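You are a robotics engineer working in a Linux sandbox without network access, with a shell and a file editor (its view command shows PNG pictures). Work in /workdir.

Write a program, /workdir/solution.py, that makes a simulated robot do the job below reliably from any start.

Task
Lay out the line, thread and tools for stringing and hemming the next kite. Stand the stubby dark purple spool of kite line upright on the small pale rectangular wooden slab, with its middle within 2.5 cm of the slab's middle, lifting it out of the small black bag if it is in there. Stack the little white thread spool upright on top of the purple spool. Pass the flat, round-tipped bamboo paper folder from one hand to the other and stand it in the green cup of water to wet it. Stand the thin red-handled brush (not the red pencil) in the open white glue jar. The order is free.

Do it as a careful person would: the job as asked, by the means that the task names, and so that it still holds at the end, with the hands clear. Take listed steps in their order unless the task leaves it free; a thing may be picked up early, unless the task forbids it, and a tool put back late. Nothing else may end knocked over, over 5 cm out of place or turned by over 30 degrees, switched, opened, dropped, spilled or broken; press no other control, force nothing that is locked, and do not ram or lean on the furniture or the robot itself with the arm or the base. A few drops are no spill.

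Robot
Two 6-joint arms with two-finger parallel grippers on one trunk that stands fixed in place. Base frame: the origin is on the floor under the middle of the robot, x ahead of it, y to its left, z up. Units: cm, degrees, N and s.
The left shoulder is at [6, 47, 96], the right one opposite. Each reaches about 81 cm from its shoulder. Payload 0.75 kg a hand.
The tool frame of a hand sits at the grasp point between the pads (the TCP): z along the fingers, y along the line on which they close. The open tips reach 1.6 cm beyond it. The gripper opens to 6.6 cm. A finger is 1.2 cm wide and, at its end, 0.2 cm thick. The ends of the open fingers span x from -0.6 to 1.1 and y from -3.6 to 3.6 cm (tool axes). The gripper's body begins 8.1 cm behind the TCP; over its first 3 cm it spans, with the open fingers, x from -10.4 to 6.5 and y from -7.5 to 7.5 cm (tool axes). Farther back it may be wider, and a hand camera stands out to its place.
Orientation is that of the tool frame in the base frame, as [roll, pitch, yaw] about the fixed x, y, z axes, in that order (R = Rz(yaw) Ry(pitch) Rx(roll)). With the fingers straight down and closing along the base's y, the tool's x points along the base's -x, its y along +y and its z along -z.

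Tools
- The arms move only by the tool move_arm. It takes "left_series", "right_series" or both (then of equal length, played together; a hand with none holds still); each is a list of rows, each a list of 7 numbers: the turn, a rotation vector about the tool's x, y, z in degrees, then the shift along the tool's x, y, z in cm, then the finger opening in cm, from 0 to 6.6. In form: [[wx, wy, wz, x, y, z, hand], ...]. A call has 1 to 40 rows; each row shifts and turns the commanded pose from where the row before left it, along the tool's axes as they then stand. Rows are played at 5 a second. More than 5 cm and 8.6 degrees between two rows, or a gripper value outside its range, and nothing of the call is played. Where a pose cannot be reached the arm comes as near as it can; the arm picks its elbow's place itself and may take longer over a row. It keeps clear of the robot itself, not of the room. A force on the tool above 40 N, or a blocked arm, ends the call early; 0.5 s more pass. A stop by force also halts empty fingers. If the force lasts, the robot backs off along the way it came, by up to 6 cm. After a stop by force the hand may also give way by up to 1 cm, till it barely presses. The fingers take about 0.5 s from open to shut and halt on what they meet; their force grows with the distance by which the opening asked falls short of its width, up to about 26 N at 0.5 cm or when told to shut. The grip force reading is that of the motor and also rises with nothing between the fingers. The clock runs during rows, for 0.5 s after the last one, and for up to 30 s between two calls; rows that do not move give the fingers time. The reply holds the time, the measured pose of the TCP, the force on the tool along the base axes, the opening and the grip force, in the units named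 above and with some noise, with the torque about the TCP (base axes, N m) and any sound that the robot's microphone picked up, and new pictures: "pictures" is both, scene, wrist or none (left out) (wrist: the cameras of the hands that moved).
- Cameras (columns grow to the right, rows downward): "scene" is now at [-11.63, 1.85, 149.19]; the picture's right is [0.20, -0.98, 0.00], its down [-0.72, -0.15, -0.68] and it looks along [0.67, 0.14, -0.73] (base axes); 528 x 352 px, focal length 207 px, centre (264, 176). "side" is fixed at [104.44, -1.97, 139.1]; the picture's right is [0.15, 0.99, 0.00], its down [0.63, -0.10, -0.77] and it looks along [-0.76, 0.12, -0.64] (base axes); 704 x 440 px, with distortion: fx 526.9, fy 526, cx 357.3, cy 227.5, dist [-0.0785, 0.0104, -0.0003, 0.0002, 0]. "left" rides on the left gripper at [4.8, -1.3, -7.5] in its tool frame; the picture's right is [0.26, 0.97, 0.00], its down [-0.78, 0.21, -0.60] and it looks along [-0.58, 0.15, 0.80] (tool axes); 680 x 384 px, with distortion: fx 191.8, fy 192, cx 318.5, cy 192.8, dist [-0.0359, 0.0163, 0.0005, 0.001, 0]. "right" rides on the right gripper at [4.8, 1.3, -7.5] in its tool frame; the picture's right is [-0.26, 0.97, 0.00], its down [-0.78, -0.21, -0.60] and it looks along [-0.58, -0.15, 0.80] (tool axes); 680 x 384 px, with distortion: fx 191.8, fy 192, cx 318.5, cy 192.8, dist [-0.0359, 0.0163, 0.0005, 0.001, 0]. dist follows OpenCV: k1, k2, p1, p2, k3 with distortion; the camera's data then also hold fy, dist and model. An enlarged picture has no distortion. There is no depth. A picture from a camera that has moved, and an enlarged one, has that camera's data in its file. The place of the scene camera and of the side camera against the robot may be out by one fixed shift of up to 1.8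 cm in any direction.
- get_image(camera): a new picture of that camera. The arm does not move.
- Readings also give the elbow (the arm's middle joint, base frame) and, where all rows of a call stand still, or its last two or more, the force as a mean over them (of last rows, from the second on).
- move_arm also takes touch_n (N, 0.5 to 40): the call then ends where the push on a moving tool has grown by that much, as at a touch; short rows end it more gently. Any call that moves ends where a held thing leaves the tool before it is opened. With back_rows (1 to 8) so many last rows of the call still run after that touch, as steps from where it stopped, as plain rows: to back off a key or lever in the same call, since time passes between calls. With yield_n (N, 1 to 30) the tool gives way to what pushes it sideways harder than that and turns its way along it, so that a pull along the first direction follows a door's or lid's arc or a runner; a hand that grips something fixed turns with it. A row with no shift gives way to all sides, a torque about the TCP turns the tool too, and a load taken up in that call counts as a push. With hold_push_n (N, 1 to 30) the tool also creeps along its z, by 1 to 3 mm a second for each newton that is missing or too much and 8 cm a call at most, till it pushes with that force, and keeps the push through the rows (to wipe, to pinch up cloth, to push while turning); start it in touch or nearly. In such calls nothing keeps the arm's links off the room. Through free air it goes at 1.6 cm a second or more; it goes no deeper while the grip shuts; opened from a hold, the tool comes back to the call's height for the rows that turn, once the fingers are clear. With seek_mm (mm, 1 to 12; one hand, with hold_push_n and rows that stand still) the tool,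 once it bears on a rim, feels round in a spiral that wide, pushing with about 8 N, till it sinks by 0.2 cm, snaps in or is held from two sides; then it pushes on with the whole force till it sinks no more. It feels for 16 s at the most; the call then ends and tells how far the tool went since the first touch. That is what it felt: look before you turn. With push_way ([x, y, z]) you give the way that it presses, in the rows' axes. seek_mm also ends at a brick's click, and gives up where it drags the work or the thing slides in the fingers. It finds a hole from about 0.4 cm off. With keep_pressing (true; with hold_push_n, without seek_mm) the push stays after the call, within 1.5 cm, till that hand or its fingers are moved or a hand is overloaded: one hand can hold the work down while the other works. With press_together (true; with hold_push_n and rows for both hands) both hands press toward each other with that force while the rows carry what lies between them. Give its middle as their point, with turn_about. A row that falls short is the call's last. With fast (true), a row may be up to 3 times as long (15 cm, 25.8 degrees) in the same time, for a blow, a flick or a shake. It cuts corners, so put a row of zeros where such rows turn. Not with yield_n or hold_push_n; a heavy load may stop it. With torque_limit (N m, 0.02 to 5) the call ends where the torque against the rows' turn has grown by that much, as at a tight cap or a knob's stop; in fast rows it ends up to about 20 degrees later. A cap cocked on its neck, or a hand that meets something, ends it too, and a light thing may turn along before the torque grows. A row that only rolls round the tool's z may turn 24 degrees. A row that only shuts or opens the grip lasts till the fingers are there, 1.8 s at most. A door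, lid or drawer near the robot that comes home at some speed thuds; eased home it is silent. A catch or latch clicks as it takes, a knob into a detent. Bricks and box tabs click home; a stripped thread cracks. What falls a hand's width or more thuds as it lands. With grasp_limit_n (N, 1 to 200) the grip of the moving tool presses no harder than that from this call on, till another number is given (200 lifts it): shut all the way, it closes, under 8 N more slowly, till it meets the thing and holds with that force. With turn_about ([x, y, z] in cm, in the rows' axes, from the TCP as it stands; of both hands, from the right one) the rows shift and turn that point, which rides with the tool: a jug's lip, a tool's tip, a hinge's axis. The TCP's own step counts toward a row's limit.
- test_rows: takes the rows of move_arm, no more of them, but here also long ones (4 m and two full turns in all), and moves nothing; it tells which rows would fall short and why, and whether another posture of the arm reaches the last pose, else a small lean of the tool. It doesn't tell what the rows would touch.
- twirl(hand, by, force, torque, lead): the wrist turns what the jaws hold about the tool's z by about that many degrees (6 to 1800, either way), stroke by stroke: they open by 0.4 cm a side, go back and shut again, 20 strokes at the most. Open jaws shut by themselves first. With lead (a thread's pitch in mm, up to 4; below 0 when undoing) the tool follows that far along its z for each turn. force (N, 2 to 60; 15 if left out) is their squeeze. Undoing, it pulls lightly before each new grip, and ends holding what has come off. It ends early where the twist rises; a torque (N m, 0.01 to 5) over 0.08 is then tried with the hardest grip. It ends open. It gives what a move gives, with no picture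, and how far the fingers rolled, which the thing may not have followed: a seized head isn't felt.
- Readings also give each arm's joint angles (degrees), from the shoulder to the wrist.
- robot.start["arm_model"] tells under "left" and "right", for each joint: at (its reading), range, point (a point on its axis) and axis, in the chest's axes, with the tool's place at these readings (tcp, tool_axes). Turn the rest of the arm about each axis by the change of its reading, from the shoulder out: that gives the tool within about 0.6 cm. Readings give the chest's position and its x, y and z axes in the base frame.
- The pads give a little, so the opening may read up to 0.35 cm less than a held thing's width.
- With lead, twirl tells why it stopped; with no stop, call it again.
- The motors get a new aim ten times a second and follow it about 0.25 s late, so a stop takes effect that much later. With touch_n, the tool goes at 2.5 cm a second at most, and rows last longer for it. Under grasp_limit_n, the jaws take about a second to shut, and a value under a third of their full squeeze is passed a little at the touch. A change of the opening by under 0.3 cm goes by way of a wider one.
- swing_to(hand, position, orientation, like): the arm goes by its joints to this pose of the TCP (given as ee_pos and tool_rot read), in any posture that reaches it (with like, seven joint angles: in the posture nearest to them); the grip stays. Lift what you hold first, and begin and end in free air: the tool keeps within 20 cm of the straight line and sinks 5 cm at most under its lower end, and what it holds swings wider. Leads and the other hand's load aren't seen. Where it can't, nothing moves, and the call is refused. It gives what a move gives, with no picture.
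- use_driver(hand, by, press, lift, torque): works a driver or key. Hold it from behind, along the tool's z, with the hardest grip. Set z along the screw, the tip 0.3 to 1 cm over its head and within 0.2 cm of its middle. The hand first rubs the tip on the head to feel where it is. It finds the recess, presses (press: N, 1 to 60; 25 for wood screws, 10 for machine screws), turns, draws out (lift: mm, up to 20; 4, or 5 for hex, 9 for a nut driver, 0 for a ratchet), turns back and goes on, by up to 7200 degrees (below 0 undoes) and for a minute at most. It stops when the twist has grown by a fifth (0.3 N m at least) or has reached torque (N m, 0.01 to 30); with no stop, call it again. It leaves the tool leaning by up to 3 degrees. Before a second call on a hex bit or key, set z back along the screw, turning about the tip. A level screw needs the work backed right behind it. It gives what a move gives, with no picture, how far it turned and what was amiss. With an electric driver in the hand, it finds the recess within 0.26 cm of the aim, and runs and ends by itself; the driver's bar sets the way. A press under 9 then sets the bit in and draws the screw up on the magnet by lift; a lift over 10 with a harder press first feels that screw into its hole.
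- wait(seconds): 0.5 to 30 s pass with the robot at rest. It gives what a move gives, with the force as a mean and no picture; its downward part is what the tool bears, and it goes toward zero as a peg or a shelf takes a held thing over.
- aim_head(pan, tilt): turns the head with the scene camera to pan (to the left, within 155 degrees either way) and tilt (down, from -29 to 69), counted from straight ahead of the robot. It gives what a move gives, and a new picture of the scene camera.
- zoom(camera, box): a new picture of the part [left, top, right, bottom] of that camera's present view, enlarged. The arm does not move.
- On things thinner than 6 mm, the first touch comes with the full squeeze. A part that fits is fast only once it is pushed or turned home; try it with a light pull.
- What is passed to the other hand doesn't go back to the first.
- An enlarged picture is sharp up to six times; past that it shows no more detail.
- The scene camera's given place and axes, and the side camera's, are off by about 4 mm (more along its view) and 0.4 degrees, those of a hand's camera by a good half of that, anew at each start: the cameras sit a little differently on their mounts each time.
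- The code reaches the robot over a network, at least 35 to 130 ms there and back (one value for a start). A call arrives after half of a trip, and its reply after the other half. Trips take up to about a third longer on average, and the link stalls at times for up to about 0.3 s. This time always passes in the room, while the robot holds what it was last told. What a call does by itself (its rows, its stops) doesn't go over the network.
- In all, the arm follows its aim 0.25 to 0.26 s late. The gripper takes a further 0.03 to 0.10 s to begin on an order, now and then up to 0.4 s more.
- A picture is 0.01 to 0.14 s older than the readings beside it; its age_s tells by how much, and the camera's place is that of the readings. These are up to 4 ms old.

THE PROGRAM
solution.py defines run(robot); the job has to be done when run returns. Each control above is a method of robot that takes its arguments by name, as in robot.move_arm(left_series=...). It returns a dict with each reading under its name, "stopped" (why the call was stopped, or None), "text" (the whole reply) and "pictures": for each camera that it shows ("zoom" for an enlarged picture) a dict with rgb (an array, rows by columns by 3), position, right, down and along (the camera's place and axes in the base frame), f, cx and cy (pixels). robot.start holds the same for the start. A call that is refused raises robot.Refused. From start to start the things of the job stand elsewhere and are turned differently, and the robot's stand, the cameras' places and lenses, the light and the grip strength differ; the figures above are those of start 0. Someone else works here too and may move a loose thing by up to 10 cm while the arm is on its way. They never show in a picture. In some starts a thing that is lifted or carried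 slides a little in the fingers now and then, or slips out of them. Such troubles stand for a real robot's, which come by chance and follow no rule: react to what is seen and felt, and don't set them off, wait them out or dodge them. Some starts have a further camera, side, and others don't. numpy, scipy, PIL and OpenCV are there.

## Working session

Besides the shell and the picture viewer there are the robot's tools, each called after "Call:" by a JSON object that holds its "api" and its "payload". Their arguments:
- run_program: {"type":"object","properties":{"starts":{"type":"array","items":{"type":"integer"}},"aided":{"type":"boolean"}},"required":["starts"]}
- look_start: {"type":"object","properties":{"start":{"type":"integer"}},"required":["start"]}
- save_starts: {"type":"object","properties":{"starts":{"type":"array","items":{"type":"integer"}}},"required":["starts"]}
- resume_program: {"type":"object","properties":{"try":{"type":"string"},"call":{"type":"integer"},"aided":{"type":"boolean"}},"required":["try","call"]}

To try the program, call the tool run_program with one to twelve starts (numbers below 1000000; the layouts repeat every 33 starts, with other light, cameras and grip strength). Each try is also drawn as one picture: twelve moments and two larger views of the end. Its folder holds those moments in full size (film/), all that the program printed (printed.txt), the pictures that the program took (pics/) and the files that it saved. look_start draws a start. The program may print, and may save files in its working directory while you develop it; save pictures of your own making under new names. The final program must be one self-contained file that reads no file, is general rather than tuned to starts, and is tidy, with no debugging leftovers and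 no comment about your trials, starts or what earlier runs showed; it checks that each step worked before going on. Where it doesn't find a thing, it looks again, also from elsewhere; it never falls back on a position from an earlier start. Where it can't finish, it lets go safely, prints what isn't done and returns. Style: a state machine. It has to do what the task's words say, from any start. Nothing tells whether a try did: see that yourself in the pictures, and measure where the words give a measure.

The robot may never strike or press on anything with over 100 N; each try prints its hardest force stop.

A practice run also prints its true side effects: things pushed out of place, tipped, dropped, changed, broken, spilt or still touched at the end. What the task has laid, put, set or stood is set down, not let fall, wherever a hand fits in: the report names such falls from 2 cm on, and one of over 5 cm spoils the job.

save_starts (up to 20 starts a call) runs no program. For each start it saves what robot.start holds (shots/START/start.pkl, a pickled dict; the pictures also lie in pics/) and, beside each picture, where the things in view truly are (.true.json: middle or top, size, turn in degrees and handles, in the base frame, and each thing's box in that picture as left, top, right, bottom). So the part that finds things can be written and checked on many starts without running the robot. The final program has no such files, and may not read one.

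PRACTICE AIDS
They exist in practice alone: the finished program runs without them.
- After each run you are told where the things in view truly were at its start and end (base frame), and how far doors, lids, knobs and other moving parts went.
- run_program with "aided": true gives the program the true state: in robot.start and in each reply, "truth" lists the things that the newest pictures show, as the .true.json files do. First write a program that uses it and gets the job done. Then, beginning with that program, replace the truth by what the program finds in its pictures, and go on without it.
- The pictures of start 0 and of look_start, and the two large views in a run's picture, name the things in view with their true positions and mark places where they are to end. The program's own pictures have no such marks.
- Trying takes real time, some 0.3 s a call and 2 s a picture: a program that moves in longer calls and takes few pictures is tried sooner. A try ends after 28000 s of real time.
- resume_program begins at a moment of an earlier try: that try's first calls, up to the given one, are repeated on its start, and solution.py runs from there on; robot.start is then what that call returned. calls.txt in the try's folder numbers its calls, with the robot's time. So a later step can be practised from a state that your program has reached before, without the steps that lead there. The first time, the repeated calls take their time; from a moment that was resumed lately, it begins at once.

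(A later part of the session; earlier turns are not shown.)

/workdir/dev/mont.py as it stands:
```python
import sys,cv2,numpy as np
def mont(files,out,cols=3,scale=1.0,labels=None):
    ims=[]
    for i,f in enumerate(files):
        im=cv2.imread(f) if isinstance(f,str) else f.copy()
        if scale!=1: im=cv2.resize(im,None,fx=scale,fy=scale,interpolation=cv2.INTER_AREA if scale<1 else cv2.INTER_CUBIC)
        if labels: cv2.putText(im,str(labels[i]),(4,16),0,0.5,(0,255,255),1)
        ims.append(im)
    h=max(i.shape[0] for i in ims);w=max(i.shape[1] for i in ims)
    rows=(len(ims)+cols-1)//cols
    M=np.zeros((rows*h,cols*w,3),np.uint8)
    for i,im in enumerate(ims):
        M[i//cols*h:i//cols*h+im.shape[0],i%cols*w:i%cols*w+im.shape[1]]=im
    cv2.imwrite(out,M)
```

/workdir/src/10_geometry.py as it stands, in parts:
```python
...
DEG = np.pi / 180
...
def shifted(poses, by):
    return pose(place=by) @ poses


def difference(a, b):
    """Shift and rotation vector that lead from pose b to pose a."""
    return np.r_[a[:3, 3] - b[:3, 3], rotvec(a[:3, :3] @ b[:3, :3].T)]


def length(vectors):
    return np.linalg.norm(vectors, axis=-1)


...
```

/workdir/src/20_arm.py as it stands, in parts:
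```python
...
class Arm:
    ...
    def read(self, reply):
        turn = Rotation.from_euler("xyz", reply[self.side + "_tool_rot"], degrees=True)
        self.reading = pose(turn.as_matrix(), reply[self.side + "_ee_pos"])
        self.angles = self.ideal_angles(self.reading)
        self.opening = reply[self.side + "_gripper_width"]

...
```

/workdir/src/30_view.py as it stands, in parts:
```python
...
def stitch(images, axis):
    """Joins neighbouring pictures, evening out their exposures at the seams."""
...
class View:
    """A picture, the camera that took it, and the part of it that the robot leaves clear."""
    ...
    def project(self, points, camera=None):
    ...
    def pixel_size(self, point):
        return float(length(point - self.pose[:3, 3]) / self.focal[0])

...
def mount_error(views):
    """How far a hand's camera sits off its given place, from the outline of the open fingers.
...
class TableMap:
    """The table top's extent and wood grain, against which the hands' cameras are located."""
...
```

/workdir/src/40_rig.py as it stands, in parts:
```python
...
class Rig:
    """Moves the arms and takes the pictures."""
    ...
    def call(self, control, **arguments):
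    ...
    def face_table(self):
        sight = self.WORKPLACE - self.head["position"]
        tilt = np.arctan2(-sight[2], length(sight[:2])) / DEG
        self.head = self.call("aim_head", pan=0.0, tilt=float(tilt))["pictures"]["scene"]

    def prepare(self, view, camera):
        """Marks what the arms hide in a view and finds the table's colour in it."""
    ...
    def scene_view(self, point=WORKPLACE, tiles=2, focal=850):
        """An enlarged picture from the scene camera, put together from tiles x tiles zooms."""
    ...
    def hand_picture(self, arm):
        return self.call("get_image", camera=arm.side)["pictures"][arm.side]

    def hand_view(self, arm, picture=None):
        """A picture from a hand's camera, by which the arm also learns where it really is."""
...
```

Call:
{"api": "run_program", "payload": {"starts": [99,100,101,102,103,104,105,106,107,108,109], "aided": true}}

```text
start 99: the program ran to its end; ended at 27 s after 25 calls; force stops 0; side effects: none; picture: runs/006_start99/film.png
truly, at the start (base frame, cm): line spool middle [58.4, -15.4, 73.8], turned -19.0 degrees; dye sample board middle [48.3, 2.1, 72.2], turned 12.0 degrees; thread spool middle [33.9, -7.1, 73.9], turned 176.0 degrees; bamboo paper folder middle [42.7, -18.9, 72.1], turned -135.0 degrees; rinse cup middle [43.4, 23.3, 76.1], turned 117.0 degrees; glue brush middle [33.6, 12.6, 72.1], turned -102.0 degrees; glue jar middle [57.7, 26.7, 76.4], turned 142.0 degrees
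truly, at the end (base frame, cm): line spool middle [58.4, -15.4, 73.8], turned -19.0 degrees; dye sample board middle [48.3, 2.1, 72.2], turned 12.0 degrees; thread spool middle [33.9, -7.1, 73.9], turned 176.0 degrees; bamboo paper folder middle [42.7, -18.9, 72.1], turned -135.0 degrees; rinse cup middle [43.4, 23.3, 76.1], turned 117.0 degrees; glue brush middle [33.6, 12.6, 72.1], turned -102.0 degrees; glue jar middle [57.7, 26.7, 76.4], turned 142.0 degrees; paper scrap middle [81.3, 18.3, 72.1], its own corners [[80.0, 18.8, 72.0], [81.5, 17.0, 72.0], [82.4, 17.6, 72.0], [81.2, 19.7, 72.0]], 100% lying open; paper offcut middle [65.2, 3.0, 71.9], its own corners [[63.2, 4.3, 72.3], [63.5, 0.6, 71.9], [66.7, -0.5, 71.8], [66.8, 5.5, 71.8]], 100% lying open; paper offcut middle [62.2, -0.3, 71.9], its own corners [[60.0, 2.7, 71.8], [56.9, 0.5, 71.8], [65.8, -3.6, 71.8], [65.5, -0.3, 71.8]], 100% lying open; paper offcut middle [59.0, -3.7, 72.0], its own corners [[56.8, 0.2, 71.8], [57.8, -5.0, 72.2], [60.7, -8.0, 71.8], [59.9, 2.4, 71.8]], 100% lying open; small open bag middle [60.5, -17.8, 73.4]; paper offcut middle [64.7, -6.4, 72.0], its own corners [[64.2, -3.9, 71.8], [63.3, -8.0, 71.8], [65.8, -7.3, 72.0], [65.9, -5.3, 71.8]], 100% lying open; paper offcut middle [62.3, -8.5, 72.0], its own corners [[60.2, -7.7, 71.9], [60.7, -8.7, 71.9], [64.5, -9.9, 71.8], [63.1, -7.8, 71.8]], 100% lying open; paper offcut middle [58.5, -10.8, 72.0], its own corners [[54.9, -9.4, 71.8], [56.0, -12.0, 71.8], [59.4, -12.3, 72.1], [61.8, -9.5, 71.8]], 100% lying open

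start 100: the program ran to its end; ended at 29 s after 25 calls; force stops 0; side effects: none; picture: runs/006_start100/film.png
truly, at the start (base frame, cm): line spool middle [47.6, -22.8, 73.8], turned -9.0 degrees; dye sample board middle [35.1, -2.1, 72.2], turned 101.0 degrees; thread spool middle [31.8, -15.2, 73.9], turned 3.0 degrees; bamboo paper folder middle [38.3, -24.0, 72.1], turned 113.0 degrees; rinse cup middle [37.1, 28.7, 76.1], turned -123.0 degrees; glue brush middle [31.1, 11.3, 72.1], turned 158.0 degrees; glue jar middle [53.4, 25.9, 76.4], turned -65.0 degrees; small open bag middle [55.5, -22.8, 73.4]; paper offcut middle [53.5, -15.8, 72.0], its own corners [[49.9, -14.4, 71.8], [51.0, -17.0, 71.8], [54.4, -17.3, 72.1], [56.8, -14.5, 71.8]], 100% lying open; paper offcut middle [54.0, -8.7, 72.0], its own corners [[51.8, -4.8, 71.8], [52.8, -10.0, 72.2], [55.7, -13.0, 71.8], [54.9, -2.6, 71.8]], 100% lying open; paper offcut middle [57.3, -13.5, 72.0], its own corners [[55.2, -12.7, 71.9], [55.7, -13.7, 71.9], [59.5, -15.0, 71.8], [58.1, -12.8, 71.8]], 100% lying open; paper offcut middle [59.7, -11.4, 72.0], its own corners [[59.2, -8.9, 71.8], [58.3, -13.0, 71.8], [60.8, -12.3, 72.0], [60.9, -10.3, 71.8]], 100% lying open; paper offcut middle [57.2, -5.3, 71.9], its own corners [[55.0, -2.3, 71.8], [51.9, -4.6, 71.8], [60.8, -8.6, 71.8], [60.5, -5.3, 71.8]], 100% lying open; paper offcut middle [60.2, -2.0, 71.9], its own corners [[58.2, -0.7, 72.3], [58.5, -4.4, 71.9], [61.7, -5.5, 71.8], [61.8, 0.4, 71.8]], 100% lying open
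truly, at the end (base frame, cm): line spool middle [47.6, -22.8, 73.8], turned -9.0 degrees; dye sample board middle [35.1, -2.1, 72.2], turned 101.0 degrees; thread spool middle [31.8, -15.2, 73.9], turned 3.0 degrees; bamboo paper folder middle [38.3, -24.0, 72.1], turned 113.0 degrees; rinse cup middle [37.1, 28.7, 76.1], turned -123.0 degrees; glue brush middle [31.1, 11.3, 72.1], turned 158.0 degrees; glue jar middle [53.4, 25.9, 76.4], turned -65.0 degrees; paper scrap middle [76.3, 13.3, 72.1], its own corners [[75.0, 13.7, 72.0], [76.5, 12.0, 72.0], [77.4, 12.6, 72.0], [76.2, 14.7, 72.0]], 100% lying open; small open bag middle [55.5, -22.8, 73.4]; paper offcut middle [60.2, -2.0, 71.9], its own corners [[58.2, -0.7, 72.3], [58.5, -4.4, 71.9], [61.7, -5.5, 71.8], [61.8, 0.4, 71.8]], 100% lying open; paper offcut middle [57.2, -5.3, 71.9], its own corners [[55.0, -2.3, 71.8], [51.9, -4.6, 71.8], [60.8, -8.6, 71.8], [60.5, -5.3, 71.8]], 100% lying open; paper offcut middle [53.5, -15.8, 72.0], its own corners [[49.9, -14.4, 71.8], [51.0, -17.0, 71.8], [54.4, -17.3, 72.1], [56.8, -14.5, 71.8]], 100% lying open; paper offcut middle [54.0, -8.7, 72.0], its own corners [[51.8, -4.8, 71.8], [52.8, -10.0, 72.2], [55.7, -13.0, 71.8], [54.9, -2.6, 71.8]], 100% lying open; paper offcut middle [57.3, -13.5, 72.0], its own corners [[55.2, -12.7, 71.9], [55.7, -13.7, 71.9], [59.5, -15.0, 71.8], [58.1, -12.8, 71.8]], 100% lying open; paper offcut middle [59.7, -11.4, 72.0], its own corners [[59.2, -8.9, 71.8], [58.3, -13.0, 71.8], [60.8, -12.3, 72.0], [60.9, -10.3, 71.8]], 100% lying open; paper strip middle [73.3, -30.0, 72.0], its own corners [[64.8, -28.2, 72.0], [65.1, -30.7, 72.0], [82.0, -31.1, 72.0], [81.3, -29.0, 72.0]], 100% lying open

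start 101: the program ran to its end; ended at 29 s after 25 calls; force stops 0; side effects: none; picture: runs/006_start101/film.png
truly, at the start (base frame, cm): line spool middle [57.5, -20.0, 73.8], turned -80.0 degrees; dye sample board middle [41.8, -4.4, 72.2], turned 179.0 degrees; thread spool middle [31.9, 2.9, 73.9], turned 161.0 degrees; bamboo paper folder middle [42.2, -23.0, 72.1], turned -116.0 degrees; rinse cup middle [39.4, 27.7, 76.1], turned -119.0 degrees; glue brush middle [49.7, 8.5, 72.1], turned -17.0 degrees; glue jar middle [50.9, 26.1, 76.4], turned -173.0 degrees; paper offcut middle [54.0, -8.7, 72.0], its own corners [[51.8, -4.8, 71.8], [52.8, -10.0, 72.2], [55.7, -13.0, 71.8], [54.9, -2.6, 71.8]], 100% lying open; paper offcut middle [53.5, -15.8, 72.0], its own corners [[49.9, -14.4, 71.8], [51.0, -17.0, 71.8], [54.4, -17.3, 72.1], [56.8, -14.5, 71.8]], 100% lying open
truly, at the end (base frame, cm): line spool middle [57.5, -20.0, 73.8], turned -80.0 degrees; dye sample board middle [41.8, -4.4, 72.2], turned 179.0 degrees; thread spool middle [31.9, 2.9, 73.9], turned 161.0 degrees; bamboo paper folder middle [42.2, -23.0, 72.1], turned -116.0 degrees; rinse cup middle [39.4, 27.7, 76.1], turned -119.0 degrees; glue brush middle [49.7, 8.5, 72.1], turned -17.0 degrees; glue jar middle [50.9, 26.1, 76.4], turned -173.0 degrees; small open bag middle [55.5, -22.8, 73.4]; paper scrap middle [76.3, 13.3, 72.1], its own corners [[75.0, 13.7, 72.0], [76.5, 12.0, 72.0], [77.4, 12.6, 72.0], [76.2, 14.7, 72.0]], 100% lying open; paper offcut middle [60.2, -2.0, 71.9], its own corners [[58.2, -0.7, 72.3], [58.5, -4.4, 71.9], [61.7, -5.5, 71.8], [61.8, 0.4, 71.8]], 100% lying open; paper offcut middle [57.2, -5.3, 71.9], its own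 corners [[55.0, -2.3, 71.8], [51.9, -4.6, 71.8], [60.8, -8.6, 71.8], [60.5, -5.3, 71.8]], 100% lying open; paper offcut middle [53.5, -15.8, 72.0], its own corners [[49.9, -14.4, 71.8], [51.0, -17.0, 71.8], [54.4, -17.3, 72.1], [56.8, -14.5, 71.8]], 100% lying open; paper offcut middle [54.0, -8.7, 72.0], its own corners [[51.8, -4.8, 71.8], [52.8, -10.0, 72.2], [55.7, -13.0, 71.8], [54.9, -2.6, 71.8]], 100% lying open; paper offcut middle [57.3, -13.5, 72.0], its own corners [[55.2, -12.7, 71.9], [55.7, -13.7, 71.9], [59.5, -15.0, 71.8], [58.1, -12.8, 71.8]], 100% lying open; paper offcut middle [59.7, -11.4, 72.0], its own corners [[59.2, -8.9, 71.8], [58.3, -13.0, 71.8], [60.8, -12.3, 72.0], [60.9, -10.3, 71.8]], 100% lying open; paper strip middle [73.3, -30.0, 72.0], its own corners [[64.8, -28.2, 72.0], [65.1, -30.7, 72.0], [82.0, -31.1, 72.0], [81.3, -29.0, 72.0]], 100% lying open

start 102: the program ran to its end; ended at 26 s after 25 calls; force stops 0; side effects: none; picture: runs/006_start102/film.png
truly, at the start (base frame, cm): line spool middle [49.2, -30.5, 73.8], turned 149.0 degrees; dye sample board middle [46.7, -9.9, 72.2], turned -158.0 degrees; thread spool middle [32.1, -13.9, 73.9], turned 67.0 degrees; bamboo paper folder middle [40.5, -28.3, 72.1], turned -77.0 degrees; rinse cup middle [44.3, 20.3, 76.1], turned 48.0 degrees; glue brush middle [38.2, 3.1, 72.1], turned -180.0 degrees; glue jar middle [55.8, 15.3, 76.4], turned 38.0 degrees; small open bag middle [60.5, -27.8, 73.4]; paper offcut middle [58.5, -20.8, 72.0], its own corners [[54.9, -19.4, 71.8], [56.0, -22.0, 71.8], [59.4, -22.3, 72.1], [61.8, -19.5, 71.8]], 100% lying open; paper offcut middle [59.0, -13.7, 72.0], its own corners [[56.8, -9.8, 71.8], [57.8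, -15.0, 72.2], [60.7, -18.0, 71.8], [59.9, -7.6, 71.8]], 100% lying open; paper offcut middle [62.3, -18.5, 72.0], its own corners [[60.2, -17.7, 71.9], [60.7, -18.7, 71.9], [64.5, -20.0, 71.8], [63.1, -17.8, 71.8]], 100% lying open; paper offcut middle [64.7, -16.4, 72.0], its own corners [[64.2, -13.9, 71.8], [63.3, -18.0, 71.8], [65.8, -17.3, 72.0], [65.9, -15.3, 71.8]], 100% lying open; paper offcut middle [62.2, -10.3, 71.9], its own corners [[60.0, -7.3, 71.8], [56.9, -9.6, 71.8], [65.8, -13.6, 71.8], [65.5, -10.3, 71.8]], 100% lying open
truly, at the end (base frame, cm): line spool middle [49.2, -30.5, 73.8], turned 149.0 degrees; dye sample board middle [46.7, -9.9, 72.2], turned -158.0 degrees; thread spool middle [32.1, -13.9, 73.9], turned 67.0 degrees; bamboo paper folder middle [40.5, -28.3, 72.1], turned -77.0 degrees; rinse cup middle [44.3, 20.3, 76.1], turned 48.0 degrees; glue brush middle [38.2, 3.1, 72.1], turned -180.0 degrees; glue jar middle [55.8, 15.3, 76.4], turned 38.0 degrees; paper offcut middle [65.2, -7.0, 71.9], its own corners [[63.2, -5.7, 72.3], [63.5, -9.4, 71.9], [66.7, -10.5, 71.8], [66.8, -4.6, 71.8]], 100% lying open; paper offcut middle [62.2, -10.3, 71.9], its own corners [[60.0, -7.3, 71.8], [56.9, -9.6, 71.8], [65.8, -13.6, 71.8], [65.5, -10.3, 71.8]], 100% lying open; paper scrap middle [81.3, 8.3, 72.1], its own corners [[80.0, 8.7, 72.0], [81.5, 7.0, 72.0], [82.4, 7.6, 72.0], [81.2, 9.7, 72.0]], 100% lying open; small open bag middle [60.5, -27.8, 73.4]; paper offcut middle [59.0, -13.7, 72.0], its own corners [[56.8, -9.8, 71.8], [57.8, -15.0, 72.2], [60.7, -18.0, 71.8], [59.9, -7.6, 71.8]], 100% lying open; paper offcut middle [58.5, -20.8, 72.0], its own corners [[54.9, -19.4, 71.8], [56.0, -22.0, 71.8], [59.4, -22.3,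 72.1], [61.8, -19.5, 71.8]], 100% lying open; paper offcut middle [64.7, -16.4, 72.0], its own corners [[64.2, -13.9, 71.8], [63.3, -18.0, 71.8], [65.8, -17.3, 72.0], [65.9, -15.3, 71.8]], 100% lying open; paper offcut middle [62.3, -18.5, 72.0], its own corners [[60.2, -17.7, 71.9], [60.7, -18.7, 71.9], [64.5, -20.0, 71.8], [63.1, -17.8, 71.8]], 100% lying open
move_arm was refused: row 2 steps farther than a row can; nothing moved

start 103: the program ran to its end; ended at 27 s after 25 calls; force stops 0; side effects: none; picture: runs/006_start103/film.png
truly, at the start (base frame, cm): line spool middle [49.7, -28.9, 73.8], turned -5.0 degrees; dye sample board middle [38.4, -6.1, 72.2], turned 5.0 degrees; thread spool middle [25.5, -2.8, 73.9], turned -103.0 degrees; bamboo paper folder middle [37.1, -26.1, 72.1], turned 26.0 degrees; rinse cup middle [36.1, 32.6, 76.1], turned 75.0 degrees; glue brush middle [41.5, 6.9, 72.1], turned 176.0 degrees; glue jar middle [50.6, 17.6, 76.4], turned 22.0 degrees
truly, at the end (base frame, cm): line spool middle [49.7, -28.9, 73.8], turned -5.0 degrees; dye sample board middle [38.4, -6.1, 72.2], turned 5.0 degrees; thread spool middle [25.5, -2.8, 73.9], turned -103.0 degrees; bamboo paper folder middle [37.1, -26.1, 72.1], turned 26.0 degrees; rinse cup middle [36.1, 32.6, 76.1], turned 75.0 degrees; glue brush middle [41.5, 6.9, 72.1], turned 176.0 degrees; glue jar middle [50.6, 17.6, 76.4], turned 22.0 degrees; paper offcut middle [60.2, -2.0, 71.9], its own corners [[58.2, -0.7, 72.3], [58.5, -4.4, 71.9], [61.7, -5.5, 71.8], [61.8, 0.5, 71.8]], 100% lying open; paper offcut middle [57.2, -5.3, 71.9], its own corners [[55.0, -2.3, 71.8], [51.9, -4.5, 71.8], [60.8, -8.6, 71.8], [60.5, -5.3, 71.8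]], 100% lying open; paper offcut middle [54.0, -8.7, 72.0], its own corners [[51.8, -4.8, 71.8], [52.8, -10.0, 72.2], [55.7, -13.0, 71.8], [54.9, -2.6, 71.8]], 100% lying open; paper scrap middle [76.3, 13.3, 72.1], its own corners [[75.0, 13.8, 72.0], [76.5, 12.0, 72.0], [77.4, 12.6, 72.0], [76.2, 14.7, 72.0]], 100% lying open; small open bag middle [55.7, -22.7, 73.4]; paper offcut middle [59.7, -11.4, 72.0], its own corners [[59.2, -8.9, 71.8], [58.3, -13.0, 71.8], [60.8, -12.3, 72.0], [60.9, -10.3, 71.8]], 100% lying open; paper offcut middle [57.3, -13.5, 72.0], its own corners [[55.2, -12.7, 71.9], [55.7, -13.7, 71.9], [59.5, -14.9, 71.8], [58.1, -12.8, 71.8]], 100% lying open; paper offcut middle [53.5, -15.8, 72.0], its own corners [[49.9, -14.4, 71.8], [51.0, -17.0, 71.8], [54.4, -17.3, 72.1], [56.8, -14.5, 71.8]], 100% lying open; paper strip middle [73.3, -30.0, 72.0], its own corners [[64.8, -28.2, 72.0], [65.1, -30.7, 72.0], [82.0, -31.1, 72.0], [81.3, -29.0, 72.0]], 100% lying open
move_arm was refused: row 3 steps farther than a row can; nothing moved

start 104: the program ran to its end; ended at 26 s after 25 calls; force stops 0; side effects: none; picture: runs/006_start104/film.png
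truly, at the start (base frame, cm): line spool middle [43.7, -21.0, 73.8], turned 94.0 degrees; dye sample board middle [41.0, 0.0, 72.2], turned 175.0 degrees; thread spool middle [30.2, -11.9, 73.9], turned 165.0 degrees; bamboo paper folder middle [36.4, -17.7, 72.1], turned -98.0 degrees; rinse cup middle [38.8, 34.0, 76.1], turned 5.0 degrees; glue brush middle [30.0, 22.8, 72.1], turned 75.0 degrees; glue jar middle [50.6, 27.1, 76.4], turned -143.0 degrees; paper offcut middle [53.5, -10.8, 72.0], its own corners [[49.9, -9.4, 71.8], [51.0, -12.0, 71.8], [54.4, -12.3, 72.1], [56.8, -9.5, 71.8]], 100% lying open; small open bag middle [55.5, -17.8, 73.4]; paper offcut middle [54.0, -3.7, 72.0], its own corners [[51.8, 0.2, 71.8], [52.8, -5.0, 72.2], [55.7, -8.0, 71.8], [54.9, 2.4, 71.8]], 100% lying open; paper offcut middle [57.2, -0.3, 71.9], its own corners [[55.0, 2.7, 71.8], [51.9, 0.5, 71.8], [60.8, -3.6, 71.8], [60.5, -0.3, 71.8]], 100% lying open; paper offcut middle [57.3, -8.5, 72.0], its own corners [[55.2, -7.7, 71.9], [55.7, -8.7, 71.9], [59.5, -9.9, 71.8], [58.1, -7.8, 71.8]], 100% lying open; paper offcut middle [60.2, 3.0, 71.9], its own corners [[58.2, 4.3, 72.3], [58.5, 0.6, 71.9], [61.7, -0.5, 71.8], [61.8, 5.5, 71.8]], 100% lying open; paper offcut middle [59.7, -6.4, 72.0], its own corners [[59.2, -3.9, 71.8], [58.3, -8.0, 71.8], [60.8, -7.3, 72.0], [60.9, -5.3, 71.8]], 100% lying open
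truly, at the end (base frame, cm): line spool middle [43.7, -21.0, 73.8], turned 94.0 degrees; dye sample board middle [41.0, 0.0, 72.2], turned 175.0 degrees; thread spool middle [30.2, -11.9, 73.9], turned 165.0 degrees; bamboo paper folder middle [36.4, -17.7, 72.1], turned -98.0 degrees; rinse cup middle [38.8, 34.0, 76.1], turned 5.0 degrees; glue brush middle [30.0, 22.8, 72.1], turned 75.0 degrees; glue jar middle [50.6, 27.1, 76.4], turned -143.0 degrees; paper offcut middle [60.2, 3.0, 71.9], its own corners [[58.2, 4.3, 72.3], [58.5, 0.6, 71.9], [61.7, -0.5, 71.8], [61.8, 5.5, 71.8]], 100% lying open; paper scrap middle [76.3, 18.3, 72.1], its own corners [[75.0, 18.8, 72.0], [76.5, 17.0, 72.0], [77.4, 17.6, 72.0], [76.2, 19.7, 72.0]], 100% lying open; paper offcut middle [57.2, -0.3, 71.9], its own corners [[55.0, 2.7, 71.8], [51.9, 0.5, 71.8], [60.8, -3.6, 71.8], [60.5, -0.3, 71.8]], 100% lying open; small open bag middle [55.5, -17.8, 73.4]; paper offcut middle [54.0, -3.7, 72.0], its own corners [[51.8, 0.2, 71.8], [52.8, -5.0, 72.2], [55.7, -8.0, 71.8], [54.9, 2.4, 71.8]], 100% lying open; paper offcut middle [59.7, -6.4, 72.0], its own corners [[59.2, -3.9, 71.8], [58.3, -8.0, 71.8], [60.8, -7.3, 72.0], [60.9, -5.3, 71.8]], 100% lying open; paper offcut middle [53.5, -10.8, 72.0], its own corners [[49.9, -9.4, 71.8], [51.0, -12.0, 71.8], [54.4, -12.3, 72.1], [56.8, -9.5, 71.8]], 100% lying open; paper offcut middle [57.3, -8.5, 72.0], its own corners [[55.2, -7.7, 71.9], [55.7, -8.7, 71.9], [59.5, -9.9, 71.8], [58.1, -7.8, 71.8]], 100% lying open; paper strip middle [73.3, -25.0, 72.0], its own corners [[64.8, -23.2, 72.0], [65.1, -25.7, 72.0], [82.0, -26.1, 72.0], [81.3, -24.0, 72.0]], 100% lying open
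move_arm was refused: row 2 steps farther than a row can; nothing moved

start 105: the program ran to its end; ended at 30 s after 25 calls; force stops 0; side effects: none; picture: runs/006_start105/film.png
truly, at the start (base frame, cm): line spool middle [57.5, -30.2, 73.8], turned -149.0 degrees; dye sample board middle [45.0, -7.1, 72.2], turned 140.0 degrees; thread spool middle [31.6, -16.6, 73.9], turned -9.0 degrees; bamboo paper folder middle [43.6, -26.8, 72.1], turned 156.0 degrees; rinse cup middle [38.8, 28.8, 76.1], turned -107.0 degrees; glue brush middle [41.8, 15.8, 72.1], turned -41.0 degrees; glue jar middle [65.3, 17.8, 76.4], turned -117.0 degrees; paper offcut middle [59.0, -13.7, 72.0], its own corners [[56.8, -9.8, 71.8], [57.8, -15.0, 72.2], [60.7, -18.0, 71.8], [59.9, -7.6, 71.8]], 100% lying open
truly, at the end (base frame, cm): line spool middle [57.5, -30.2, 73.8], turned -149.0 degrees; dye sample board middle [45.0, -7.1, 72.2], turned 140.0 degrees; thread spool middle [31.6, -16.6, 73.9], turned -9.0 degrees; bamboo paper folder middle [43.6, -26.8, 72.1], turned 156.0 degrees; rinse cup middle [38.8, 28.8, 76.1], turned -107.0 degrees; glue brush middle [41.8, 15.8, 72.1], turned -41.0 degrees; glue jar middle [65.3, 17.8, 76.4], turned -117.0 degrees; paper scrap middle [81.3, 8.3, 72.1], its own corners [[80.0, 8.7, 72.0], [81.5, 7.0, 72.0], [82.4, 7.6, 72.0], [81.2, 9.7, 72.0]], 100% lying open; paper offcut middle [65.2, -7.0, 71.9], its own corners [[63.2, -5.7, 72.3], [63.5, -9.4, 71.9], [66.7, -10.5, 71.8], [66.8, -4.6, 71.8]], 100% lying open; small open bag middle [60.5, -27.8, 73.4]; paper offcut middle [62.2, -10.3, 71.9], its own corners [[60.0, -7.3, 71.8], [56.9, -9.6, 71.8], [65.8, -13.6, 71.8], [65.5, -10.3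, 71.8]], 100% lying open; paper offcut middle [58.5, -20.8, 72.0], its own corners [[54.9, -19.4, 71.8], [56.0, -22.0, 71.8], [59.4, -22.3, 72.1], [61.8, -19.5, 71.8]], 100% lying open; paper offcut middle [59.0, -13.7, 72.0], its own corners [[56.8, -9.8, 71.8], [57.8, -15.0, 72.2], [60.7, -18.0, 71.8], [59.9, -7.6, 71.8]], 100% lying open; paper offcut middle [62.3, -18.5, 72.0], its own corners [[60.2, -17.7, 71.9], [60.7, -18.7, 71.9], [64.5, -20.0, 71.8], [63.1, -17.8, 71.8]], 100% lying open; paper offcut middle [64.7, -16.4, 72.0], its own corners [[64.2, -13.9, 71.8], [63.3, -18.0, 71.8], [65.8, -17.3, 72.0], [65.9, -15.3, 71.8]], 100% lying open; glue jar cap middle [100.3, 12.7, 72.7], turned -90.0 degrees

start 106: the program ran to its end; ended at 35 s after 25 calls; force stops 0; side effects: none; picture: runs/006_start106/film.png
truly, at the start (base frame, cm): line spool middle [67.5, -16.2, 73.9], turned 174.0 degrees; dye sample board middle [52.0, -3.4, 72.2], turned -135.0 degrees; thread spool middle [37.2, -10.6, 73.9], turned 56.0 degrees; bamboo paper folder middle [39.9, -26.8, 72.1], turned 162.0 degrees; rinse cup middle [48.5, 33.4, 76.1], turned 165.0 degrees; glue brush middle [49.1, 9.1, 72.1], turned -178.0 degrees; glue jar middle [67.0, 20.5, 76.4], turned 75.0 degrees; paper offcut middle [64.7, -11.5, 72.3], its own corners [[60.9, -11.9, 72.9], [62.7, -9.8, 73.0], [66.0, -10.2, 72.1], [67.6, -13.5, 71.8]], 100% lying open; small open bag middle [68.5, -14.0, 73.9]; paper offcut middle [64.0, -8.7, 72.0], its own corners [[61.8, -4.8, 71.8], [62.8, -10.0, 72.1], [65.7, -13.0, 71.8], [64.9, -2.6, 71.9]], 100% lying open
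truly, at the end (base frame, cm): line spool middle [67.5, -16.2, 73.9], turned 174.0 degrees; dye sample board middle [52.0, -3.4, 72.2], turned -135.0 degrees; thread spool middle [37.2, -10.6, 73.9], turned 56.0 degrees; bamboo paper folder middle [39.9, -26.8, 72.1], turned 162.0 degrees; rinse cup middle [48.5, 33.4, 76.1], turned 165.0 degrees; glue brush middle [49.1, 9.1, 72.1], turned -178.0 degrees; glue jar middle [67.0, 20.5, 76.4], turned 75.0 degrees; paper scrap middle [86.3, 13.3, 72.1], its own corners [[85.0, 13.7, 72.0], [86.5, 12.0, 72.0], [87.4, 12.6, 72.0], [86.2, 14.7, 72.0]], 100% lying open; paper offcut middle [70.2, -2.0, 71.9], its own corners [[68.2, -0.7, 72.3], [68.5, -4.4, 71.9], [71.7, -5.5, 71.8], [71.8, 0.4, 71.8]], 100% lying open; paper offcut middle [67.2, -5.3, 71.9], its own corners [[65.0, -2.3, 71.8], [61.9, -4.6, 71.8], [70.8, -8.6, 71.8], [70.5, -5.3, 71.8]], 100% lying open; paper offcut middle [64.0, -8.7, 72.0], its own corners [[61.8, -4.8, 71.8], [62.8, -10.0, 72.1], [65.7, -13.0, 71.8], [64.9, -2.6, 71.9]], 100% lying open; paper offcut middle [64.7, -11.5, 72.3], its own corners [[60.9, -11.9, 72.9], [62.7, -9.8, 73.0], [66.0, -10.2, 72.1], [67.6, -13.5, 71.8]], 100% lying open; paper offcut middle [70.0, -11.1, 71.9], its own corners [[69.7, -8.5, 71.8], [68.4, -12.5, 71.8], [70.9, -12.1, 71.9], [71.2, -10.0, 71.8]], 100% lying open; small open bag middle [68.5, -14.0, 73.9]; glue jar cap middle [105.3, 17.7, 72.7], turned -90.0 degrees

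start 107: the program ran to its end; ended at 25 s after 25 calls; force stops 0; side effects: none; picture: runs/006_start107/film.png
truly, at the start (base frame, cm): line spool middle [55.5, -20.7, 73.8], turned 158.0 degrees; dye sample board middle [41.5, -3.3, 72.2], turned -125.0 degrees; thread spool middle [26.2, 6.3, 73.9], turned -38.0 degrees; bamboo paper folder middle [33.8, -21.9, 72.1], turned 72.0 degrees; rinse cup middle [40.9, 26.8, 76.1], turned 36.0 degrees; glue brush middle [37.1, 14.8, 72.1], turned 155.0 degrees; glue jar middle [55.6, 18.7, 76.4], turned -177.0 degrees; paper offcut middle [53.5, -15.8, 72.0], its own corners [[49.9, -14.4, 71.8], [51.0, -17.0, 71.8], [54.4, -17.3, 72.1], [56.8, -14.5, 71.8]], 100% lying open; paper offcut middle [54.0, -8.7, 72.0], its own corners [[51.8, -4.8, 71.8], [52.8, -10.0, 72.2], [55.7, -13.0, 71.8], [54.9, -2.6, 71.8]], 100% lying open; small open bag middle [55.5, -22.8, 73.4]; paper offcut middle [57.3, -13.5, 72.0], its own corners [[55.2, -12.7, 71.9], [55.7, -13.7, 71.9], [59.5, -15.0, 71.8], [58.1, -12.8, 71.8]], 100% lying open; paper offcut middle [57.2, -5.3, 71.9], its own corners [[55.0, -2.3, 71.8], [51.9, -4.6, 71.8], [60.8, -8.6, 71.8], [60.5, -5.3, 71.8]], 100% lying open; paper offcut middle [59.7, -11.4, 72.0], its own corners [[59.2, -8.9, 71.8], [58.3, -13.0, 71.8], [60.8, -12.3, 72.0], [60.9, -10.3, 71.8]], 100% lying open; paper offcut middle [60.2, -2.0, 71.9], its own corners [[58.2, -0.7, 72.3], [58.5, -4.4, 71.9], [61.7, -5.5, 71.8], [61.8, 0.4, 71.8]], 100% lying open
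truly, at the end (base frame, cm): line spool middle [55.5, -20.7, 73.8], turned 158.0 degrees; dye sample board middle [41.5, -3.3, 72.2], turned -125.0 degrees; thread spool middle [26.2, 6.3, 73.9], turned -38.0 degrees; bamboo paper folder middle [33.8, -21.9, 72.1], turned 72.0 degrees; rinse cup middle [40.9, 26.8, 76.1], turned 36.0 degrees; glue brush middle [37.1, 14.8, 72.1], turned 155.0 degrees; glue jar middle [55.6, 18.7, 76.4], turned -177.0 degrees; paper scrap middle [76.3, 13.3, 72.1], its own corners [[75.0, 13.7, 72.0], [76.5, 12.0, 72.0], [77.4, 12.6, 72.0], [76.2, 14.7, 72.0]], 100% lying open; paper offcut middle [60.2, -2.0, 71.9], its own corners [[58.2, -0.7, 72.3], [58.5, -4.4, 71.9], [61.7, -5.5, 71.8], [61.8, 0.4, 71.8]], 100% lying open; paper offcut middle [57.2, -5.3, 71.9], its own corners [[55.0, -2.3, 71.8], [51.9, -4.6, 71.8], [60.8, -8.6, 71.8], [60.5, -5.3, 71.8]], 100% lying open; paper offcut middle [54.0, -8.7, 72.0], its own corners [[51.8, -4.8, 71.8], [52.8, -10.0, 72.2], [55.7, -13.0, 71.8], [54.9, -2.6, 71.8]], 100% lying open; small open bag middle [55.5, -22.8, 73.4]; paper offcut middle [59.7, -11.4, 72.0], its own corners [[59.2, -8.9, 71.8], [58.3, -13.0, 71.8], [60.8, -12.3, 72.0], [60.9, -10.3, 71.8]], 100% lying open; paper offcut middle [53.5, -15.8, 72.0], its own corners [[49.9, -14.4, 71.8], [51.0, -17.0, 71.8], [54.4, -17.3, 72.1], [56.8, -14.5, 71.8]], 100% lying open; paper offcut middle [57.3, -13.5, 72.0], its own corners [[55.2, -12.7, 71.9], [55.7, -13.7, 71.9], [59.5, -15.0, 71.8], [58.1, -12.8, 71.8]], 100% lying open; paper strip middle [73.3, -30.0, 72.0], its own corners [[64.8, -28.2, 72.0], [65.1, -30.7, 72.0], [82.0, -31.1, 72.0], [81.3, -29.0, 72.0]], 100% lying open
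move_arm was refused: row 4 steps farther than a row can; nothing moved
move_arm was refused: row 6 steps farther than a row can; nothing moved

start 108: the program ran to its end; ended at 28 s after 25 calls; force stops 0; side effects: none; picture: runs/006_start108/film.png
truly, at the start (base frame, cm): line spool middle [57.5, -20.1, 73.8], turned -34.0 degrees; dye sample board middle [40.6, -5.2, 72.2], turned 16.0 degrees; thread spool middle [27.9, -3.5, 73.9], turned -84.0 degrees; bamboo paper folder middle [38.0, -22.5, 72.1], turned 20.0 degrees; rinse cup middle [48.5, 31.4, 76.1], turned -34.0 degrees; glue brush middle [33.1, 12.7, 72.1], turned -13.0 degrees; glue jar middle [54.2, 18.0, 76.4], turned -118.0 degrees; small open bag middle [55.6, -18.1, 73.5]; paper offcut middle [53.5, -10.8, 72.0], its own corners [[49.9, -9.4, 71.8], [51.0, -12.0, 71.8], [54.4, -12.3, 72.1], [56.8, -9.5, 71.8]], 100% lying open; paper offcut middle [57.3, -8.5, 72.0], its own corners [[55.2, -7.7, 71.9], [55.7, -8.7, 71.9], [59.5, -10.0, 71.8], [58.1, -7.8, 71.8]], 100% lying open; paper offcut middle [54.0, -3.7, 72.0], its own corners [[51.8, 0.2, 71.8], [52.8, -5.0, 72.2], [55.7, -8.0, 71.8], [54.9, 2.4, 71.8]], 100% lying open; paper offcut middle [59.7, -6.4, 72.0], its own corners [[59.2, -3.9, 71.8], [58.3, -8.0, 71.8], [60.8, -7.3, 72.0], [60.9, -5.3, 71.8]], 100% lying open; paper offcut middle [57.2, -0.3, 71.9], its own corners [[55.0, 2.7, 71.8], [51.9, 0.4, 71.8], [60.8, -3.6, 71.8], [60.5, -0.3, 71.8]], 100% lying open; paper offcut middle [60.2, 3.0, 71.9], its own corners [[58.2, 4.3, 72.3], [58.5, 0.6, 71.9], [61.7, -0.5, 71.8], [61.8, 5.4, 71.8]], 100% lying open; paper strip middle [73.3, -25.0, 72.0], its own corners [[64.8, -23.2, 72.0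], [65.1, -25.7, 72.0], [82.0, -26.1, 72.0], [81.3, -24.0, 72.0]], 100% lying open
truly, at the end (base frame, cm): line spool middle [57.5, -20.1, 73.8], turned -34.0 degrees; dye sample board middle [40.6, -5.2, 72.2], turned 16.0 degrees; thread spool middle [27.9, -3.5, 73.9], turned -84.0 degrees; bamboo paper folder middle [38.0, -22.5, 72.1], turned 20.0 degrees; rinse cup middle [48.5, 31.4, 76.1], turned -34.0 degrees; glue brush middle [33.1, 12.7, 72.1], turned -13.0 degrees; glue jar middle [54.2, 18.0, 76.4], turned -118.0 degrees; paper offcut middle [60.2, 3.0, 71.9], its own corners [[58.2, 4.3, 72.3], [58.5, 0.6, 71.9], [61.7, -0.5, 71.8], [61.8, 5.4, 71.8]], 100% lying open; paper offcut middle [57.2, -0.3, 71.9], its own corners [[55.0, 2.7, 71.8], [51.9, 0.4, 71.8], [60.8, -3.6, 71.8], [60.5, -0.3, 71.8]], 100% lying open; paper offcut middle [54.0, -3.7, 72.0], its own corners [[51.8, 0.2, 71.8], [52.8, -5.0, 72.2], [55.7, -8.0, 71.8], [54.9, 2.4, 71.8]], 100% lying open; paper scrap middle [76.3, 18.3, 72.1], its own corners [[75.0, 18.7, 72.0], [76.5, 17.0, 72.0], [77.4, 17.6, 72.0], [76.2, 19.7, 72.0]], 100% lying open; paper offcut middle [59.7, -6.4, 72.0], its own corners [[59.2, -3.9, 71.8], [58.3, -8.0, 71.8], [60.8, -7.3, 72.0], [60.9, -5.3, 71.8]], 100% lying open; paper offcut middle [57.3, -8.5, 72.0], its own corners [[55.2, -7.7, 71.9], [55.7, -8.7, 71.9], [59.5, -10.0, 71.8], [58.1, -7.8, 71.8]], 100% lying open; paper offcut middle [53.5, -10.8, 72.0], its own corners [[49.9, -9.4, 71.8], [51.0, -12.0, 71.8], [54.4, -12.3, 72.1], [56.8, -9.5, 71.8]], 100% lying open; small open bag middle [55.6, -18.1, 73.5]; paper strip middle [73.3, -25.0, 72.0], its own corners [[64.8, -23.2, 72.0], [65.1, -25.7, 72.0], [82.0, -26.1, 72.0], [81.3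, -24.0, 72.0]], 100% lying open

start 109: the program ran to its end; ended at 28 s after 25 calls; force stops 0; side effects: none; picture: runs/006_start109/film.png
truly, at the start (base frame, cm): line spool middle [47.0, -22.6, 73.8], turned 80.0 degrees; dye sample board middle [40.7, -4.7, 72.2], turned 80.0 degrees; thread spool middle [26.4, -5.6, 73.9], turned 169.0 degrees; bamboo paper folder middle [37.1, -28.4, 72.1], turned 179.0 degrees; rinse cup middle [44.3, 18.3, 76.1], turned 13.0 degrees; glue brush middle [28.0, 15.3, 72.1], turned -116.0 degrees; glue jar middle [52.5, 7.6, 76.4], turned -16.0 degrees; small open bag middle [53.0, -23.3, 73.7]; paper offcut middle [53.5, -15.8, 72.0], its own corners [[49.9, -14.4, 71.8], [51.0, -17.0, 71.8], [54.4, -17.3, 72.1], [56.8, -14.5, 71.8]], 100% lying open; paper offcut middle [57.3, -13.5, 72.0], its own corners [[55.2, -12.7, 71.9], [55.7, -13.7, 71.9], [59.5, -14.9, 71.8], [58.1, -12.8, 71.8]], 100% lying open; paper offcut middle [54.0, -8.7, 72.0], its own corners [[51.8, -4.8, 71.8], [52.8, -10.0, 72.2], [55.7, -13.0, 71.8], [54.9, -2.6, 71.8]], 100% lying open; paper offcut middle [59.7, -11.4, 72.0], its own corners [[59.2, -8.9, 71.8], [58.3, -13.0, 71.8], [60.8, -12.3, 72.0], [60.9, -10.3, 71.8]], 100% lying open; paper offcut middle [57.2, -5.3, 71.9], its own corners [[55.0, -2.3, 71.8], [51.9, -4.5, 71.8], [60.8, -8.6, 71.8], [60.5, -5.3, 71.8]], 100% lying open; paper offcut middle [60.2, -2.0, 71.9], its own corners [[58.2, -0.7, 72.3], [58.5, -4.4, 71.9], [61.7, -5.5, 71.8], [61.8, 0.5, 71.8]], 100% lying open
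truly, at the end (base frame, cm): line spool middle [47.0, -22.6, 73.8], turned 80.0 degrees; dye sample board middle [40.7, -4.7, 72.2], turned 80.0 degrees; thread spool middle [26.4, -5.6, 73.9], turned 169.0 degrees; bamboo paper folder middle [37.1, -28.4, 72.1], turned 179.0 degrees; rinse cup middle [44.3, 18.3, 76.1], turned 13.0 degrees; glue brush middle [28.0, 15.3, 72.1], turned -116.0 degrees; glue jar middle [52.5, 7.6, 76.4], turned -16.0 degrees; paper offcut middle [60.2, -2.0, 71.9], its own corners [[58.2, -0.7, 72.3], [58.5, -4.4, 71.9], [61.7, -5.5, 71.8], [61.8, 0.5, 71.8]], 100% lying open; paper offcut middle [57.2, -5.3, 71.9], its own corners [[55.0, -2.3, 71.8], [51.9, -4.5, 71.8], [60.8, -8.6, 71.8], [60.5, -5.3, 71.8]], 100% lying open; paper offcut middle [54.0, -8.7, 72.0], its own corners [[51.8, -4.8, 71.8], [52.8, -10.0, 72.2], [55.7, -13.0, 71.8], [54.9, -2.6, 71.8]], 100% lying open; paper offcut middle [59.7, -11.4, 72.0], its own corners [[59.2, -8.9, 71.8], [58.3, -13.0, 71.8], [60.8, -12.3, 72.0], [60.9, -10.3, 71.8]], 100% lying open; paper offcut middle [57.3, -13.5, 72.0], its own corners [[55.2, -12.7, 71.9], [55.7, -13.7, 71.9], [59.5, -14.9, 71.8], [58.1, -12.8, 71.8]], 100% lying open; paper offcut middle [53.5, -15.8, 72.0], its own corners [[49.9, -14.4, 71.8], [51.0, -17.0, 71.8], [54.4, -17.3, 72.1], [56.8, -14.5, 71.8]], 100% lying open; small open bag middle [53.0, -23.3, 73.7]; paper strip middle [73.3, -30.0, 72.0], its own corners [[64.8, -28.2, 72.0], [65.1, -30.7, 72.0], [82.0, -31.1, 72.0], [81.3, -29.0, 72.0]], 100% lying open
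```

```bash
cd /workdir
cat > dev/lib.py <<'E'
"""dev helpers: loads src into this namespace and replays logs"""
import glob,pickle,sys,time,os
sys.path.insert(0,'/workdir/dev')
from mont import mont
for _f in sorted(glob.glob('/workdir/src/*.py')): exec(compile(open(_f).read(),_f,'exec'))
np.set_printoptions(precision=2,suppress=True,linewidth=200,sign=' ',floatmode='fixed')
def load(run): return pickle.load(open(f'/workdir/runs/{run}/log.pkl','rb'))
def bgr(rgb): return np.ascontiguousarray(np.uint8(np.clip(rgb,0,255))[...,::-1])
def crop(view,point,half,out=300,im=None,gamma=1):
    c=view.project(np.array(point,float));h=half/view.pixel_size(np.array(point,float));k=out/2/h
    M=np.float32([[k,0,out/2-k*c[0]],[0,k,out/2-k*c[1]]])
    im=bgr(255*(np.clip(view.rgb,0,255)/255)**gamma) if im is None else im
    return cv2.warpAffine(im,M,(out,out),flags=cv2.INTER_CUBIC),M
class Fake:
    class Refused(Exception):pass
    def __init__(s,start,log): s.start=start;s.log=log;s.i=0
    def __getattr__(s,name):
        def f(**k):
            n,_,r=s.log[s.i][:3];s.i+=1
            assert n==name,(n,name,s.i)
            if isinstance(r,str): raise s.Refused(r)
            return r
        return f
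def truths(start,log):
    T={}
    for r in [start]+[l[2] for l in log]:
        if not isinstance(r,str):
            for t in r.get('truth',[]): T.setdefault(t['name'],t)
    return T
E
cat > dev/ds.py <<'E'
# builds dev/ds/<s>.pkl : located views of the 006 runs
exec(open('/workdir/dev/lib.py').read())
os.makedirs('/workdir/dev/ds',exist_ok=True)
def pack(v,pic): return dict(pic={k:x for k,x in pic.items() if k!='rgb'}|{'rgb':v.rgb},pose=v.pose,clear=v.clear>0.5,wood=v.wood)
for s in range(99,110):
    start,log,ex=load(f'006_start{s}');R=Fake(start,log);rig=Rig(R);T=truths(start,log)
    rig.call('swing_to');rig.call('swing_to');rig.face_table()
    v=rig.scene_view();rig.table=TableMap(v);rig.prepare(v,'scene');V={'scene':pack(v,log[3][2]['pictures']['zoom'])}
    for side,a in rig.arms.items():
        p=rig.hand_picture(a)
        e=mount_error([View(p,a.camera),View(start['pictures'][side],a.camera)]);a.camera=shifted(a.camera,e)
        V[side]=pack(rig.hand_view(a,p),p)
    V['zoom']=pack(rig.scene_view(tiles=1),log[R.i-1][2]['pictures']['zoom'])
    names=iter(['purple','slab','white','folder','brush','cup','jar']);o=[]
    while R.i<len(log):
        n,k,r=log[R.i]
        if n=='move_arm':
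            try: rig.call(n)
            except Setback: pass
        else:
            a=rig.arms[k['camera']];p=rig.hand_picture(a);pre=a.pose;w=rig.hand_view(a,p);nm=next(names)
            V[nm]=pack(w,p);d=difference(a.pose,pre);o.append('%s %.2f/%.1f'%(nm,length(d[:3]),length(d[3:])/DEG))
    print(s,*o)
    pickle.dump((V,T),open(f'/workdir/dev/ds/{s}.pkl','wb'))
E
time python3 dev/ds.py
cat >> dev/lib.py <<'E'
def ds(s):
    V,T=pickle.load(open(f'/workdir/dev/ds/{s}.pkl','rb'));out={}
    for n,d in V.items():
        v=View(d['pic'],d['pose']);v.clear=np.float32(d['clear']);v.wood=d['wood'];out[n]=v
    return out,T
TN=dict(purple='line spool',slab='dye sample board',white='thread spool',folder='bamboo paper folder',cup='rinse cup',brush='glue brush',jar='glue jar',bag='small open bag')
E
python3 - <<'E'
exec(open('/workdir/dev/lib.py').read())
ims=[]
for s in range(99,110):
    V,T=ds(s);c=T['line spool']['centre']
    ims+=[crop(V['zoom'],c,9,260)[0],crop(V['purple'],c,9,260)[0]]
mont(ims,'/tmp/a.png',6)
E
```

```text
99 purple 0.67/1.0 slab 0.35/1.1 white 0.14/0.5 folder 0.10/0.1 brush 0.64/0.9 cup 0.13/0.2 jar 0.20/0.1
100 purple 0.06/0.1 slab 0.19/0.2 white 0.12/0.1 folder 0.05/0.2 brush 0.47/0.4 cup 0.05/0.0 jar 0.16/0.1
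101 purple 0.24/0.1 slab 0.27/0.3 white 0.08/0.1 folder 0.13/0.1 brush 0.22/0.3 cup 0.12/0.2 jar 0.06/0.1
102 purple 0.19/0.5 slab 0.03/0.2 white 0.13/0.6 folder 0.05/0.2 brush 0.54/0.1 cup 0.05/0.1 jar 0.07/0.0
103 purple 0.79/0.2 slab 0.49/0.5 white 0.02/0.1 folder 0.31/0.2 brush 0.78/0.1 cup 0.24/0.1 jar 0.08/0.1
104 purple 0.73/0.8 slab 0.47/0.8 white 0.07/0.2 folder 0.02/0.1 brush 0.68/0.6 cup 0.08/0.2 jar 0.18/0.1
105 purple 0.30/0.7 slab 0.15/0.2 white 0.10/0.1 folder 0.06/0.1 brush 0.29/0.2 cup 0.08/0.0 jar 0.07/0.1
106 purple 1.44/1.5 slab 0.47/0.4 white 0.10/0.2 folder 0.07/0.1 brush 0.34/0.7 cup 0.11/0.1 jar 0.06/0.1
107 purple 0.18/0.8 slab 0.07/0.3 white 0.03/0.2 folder 0.37/0.5 brush 0.38/0.3 cup 0.08/0.1 jar 0.16/0.2
108 purple 1.41/1.4 slab 1.08/1.2 white 0.24/0.2 folder 0.17/0.1 brush 0.54/0.2 cup 0.13/0.2 jar 0.04/0.1
109 purple 0.36/0.2 slab 0.35/0.1 white 0.08/0.1 folder 0.14/0.1 brush 0.15/0.3 cup 0.17/0.2 jar 0.05/0.0
real	0m20.234s
user	0m20.675s
sys	0m0.550s
```

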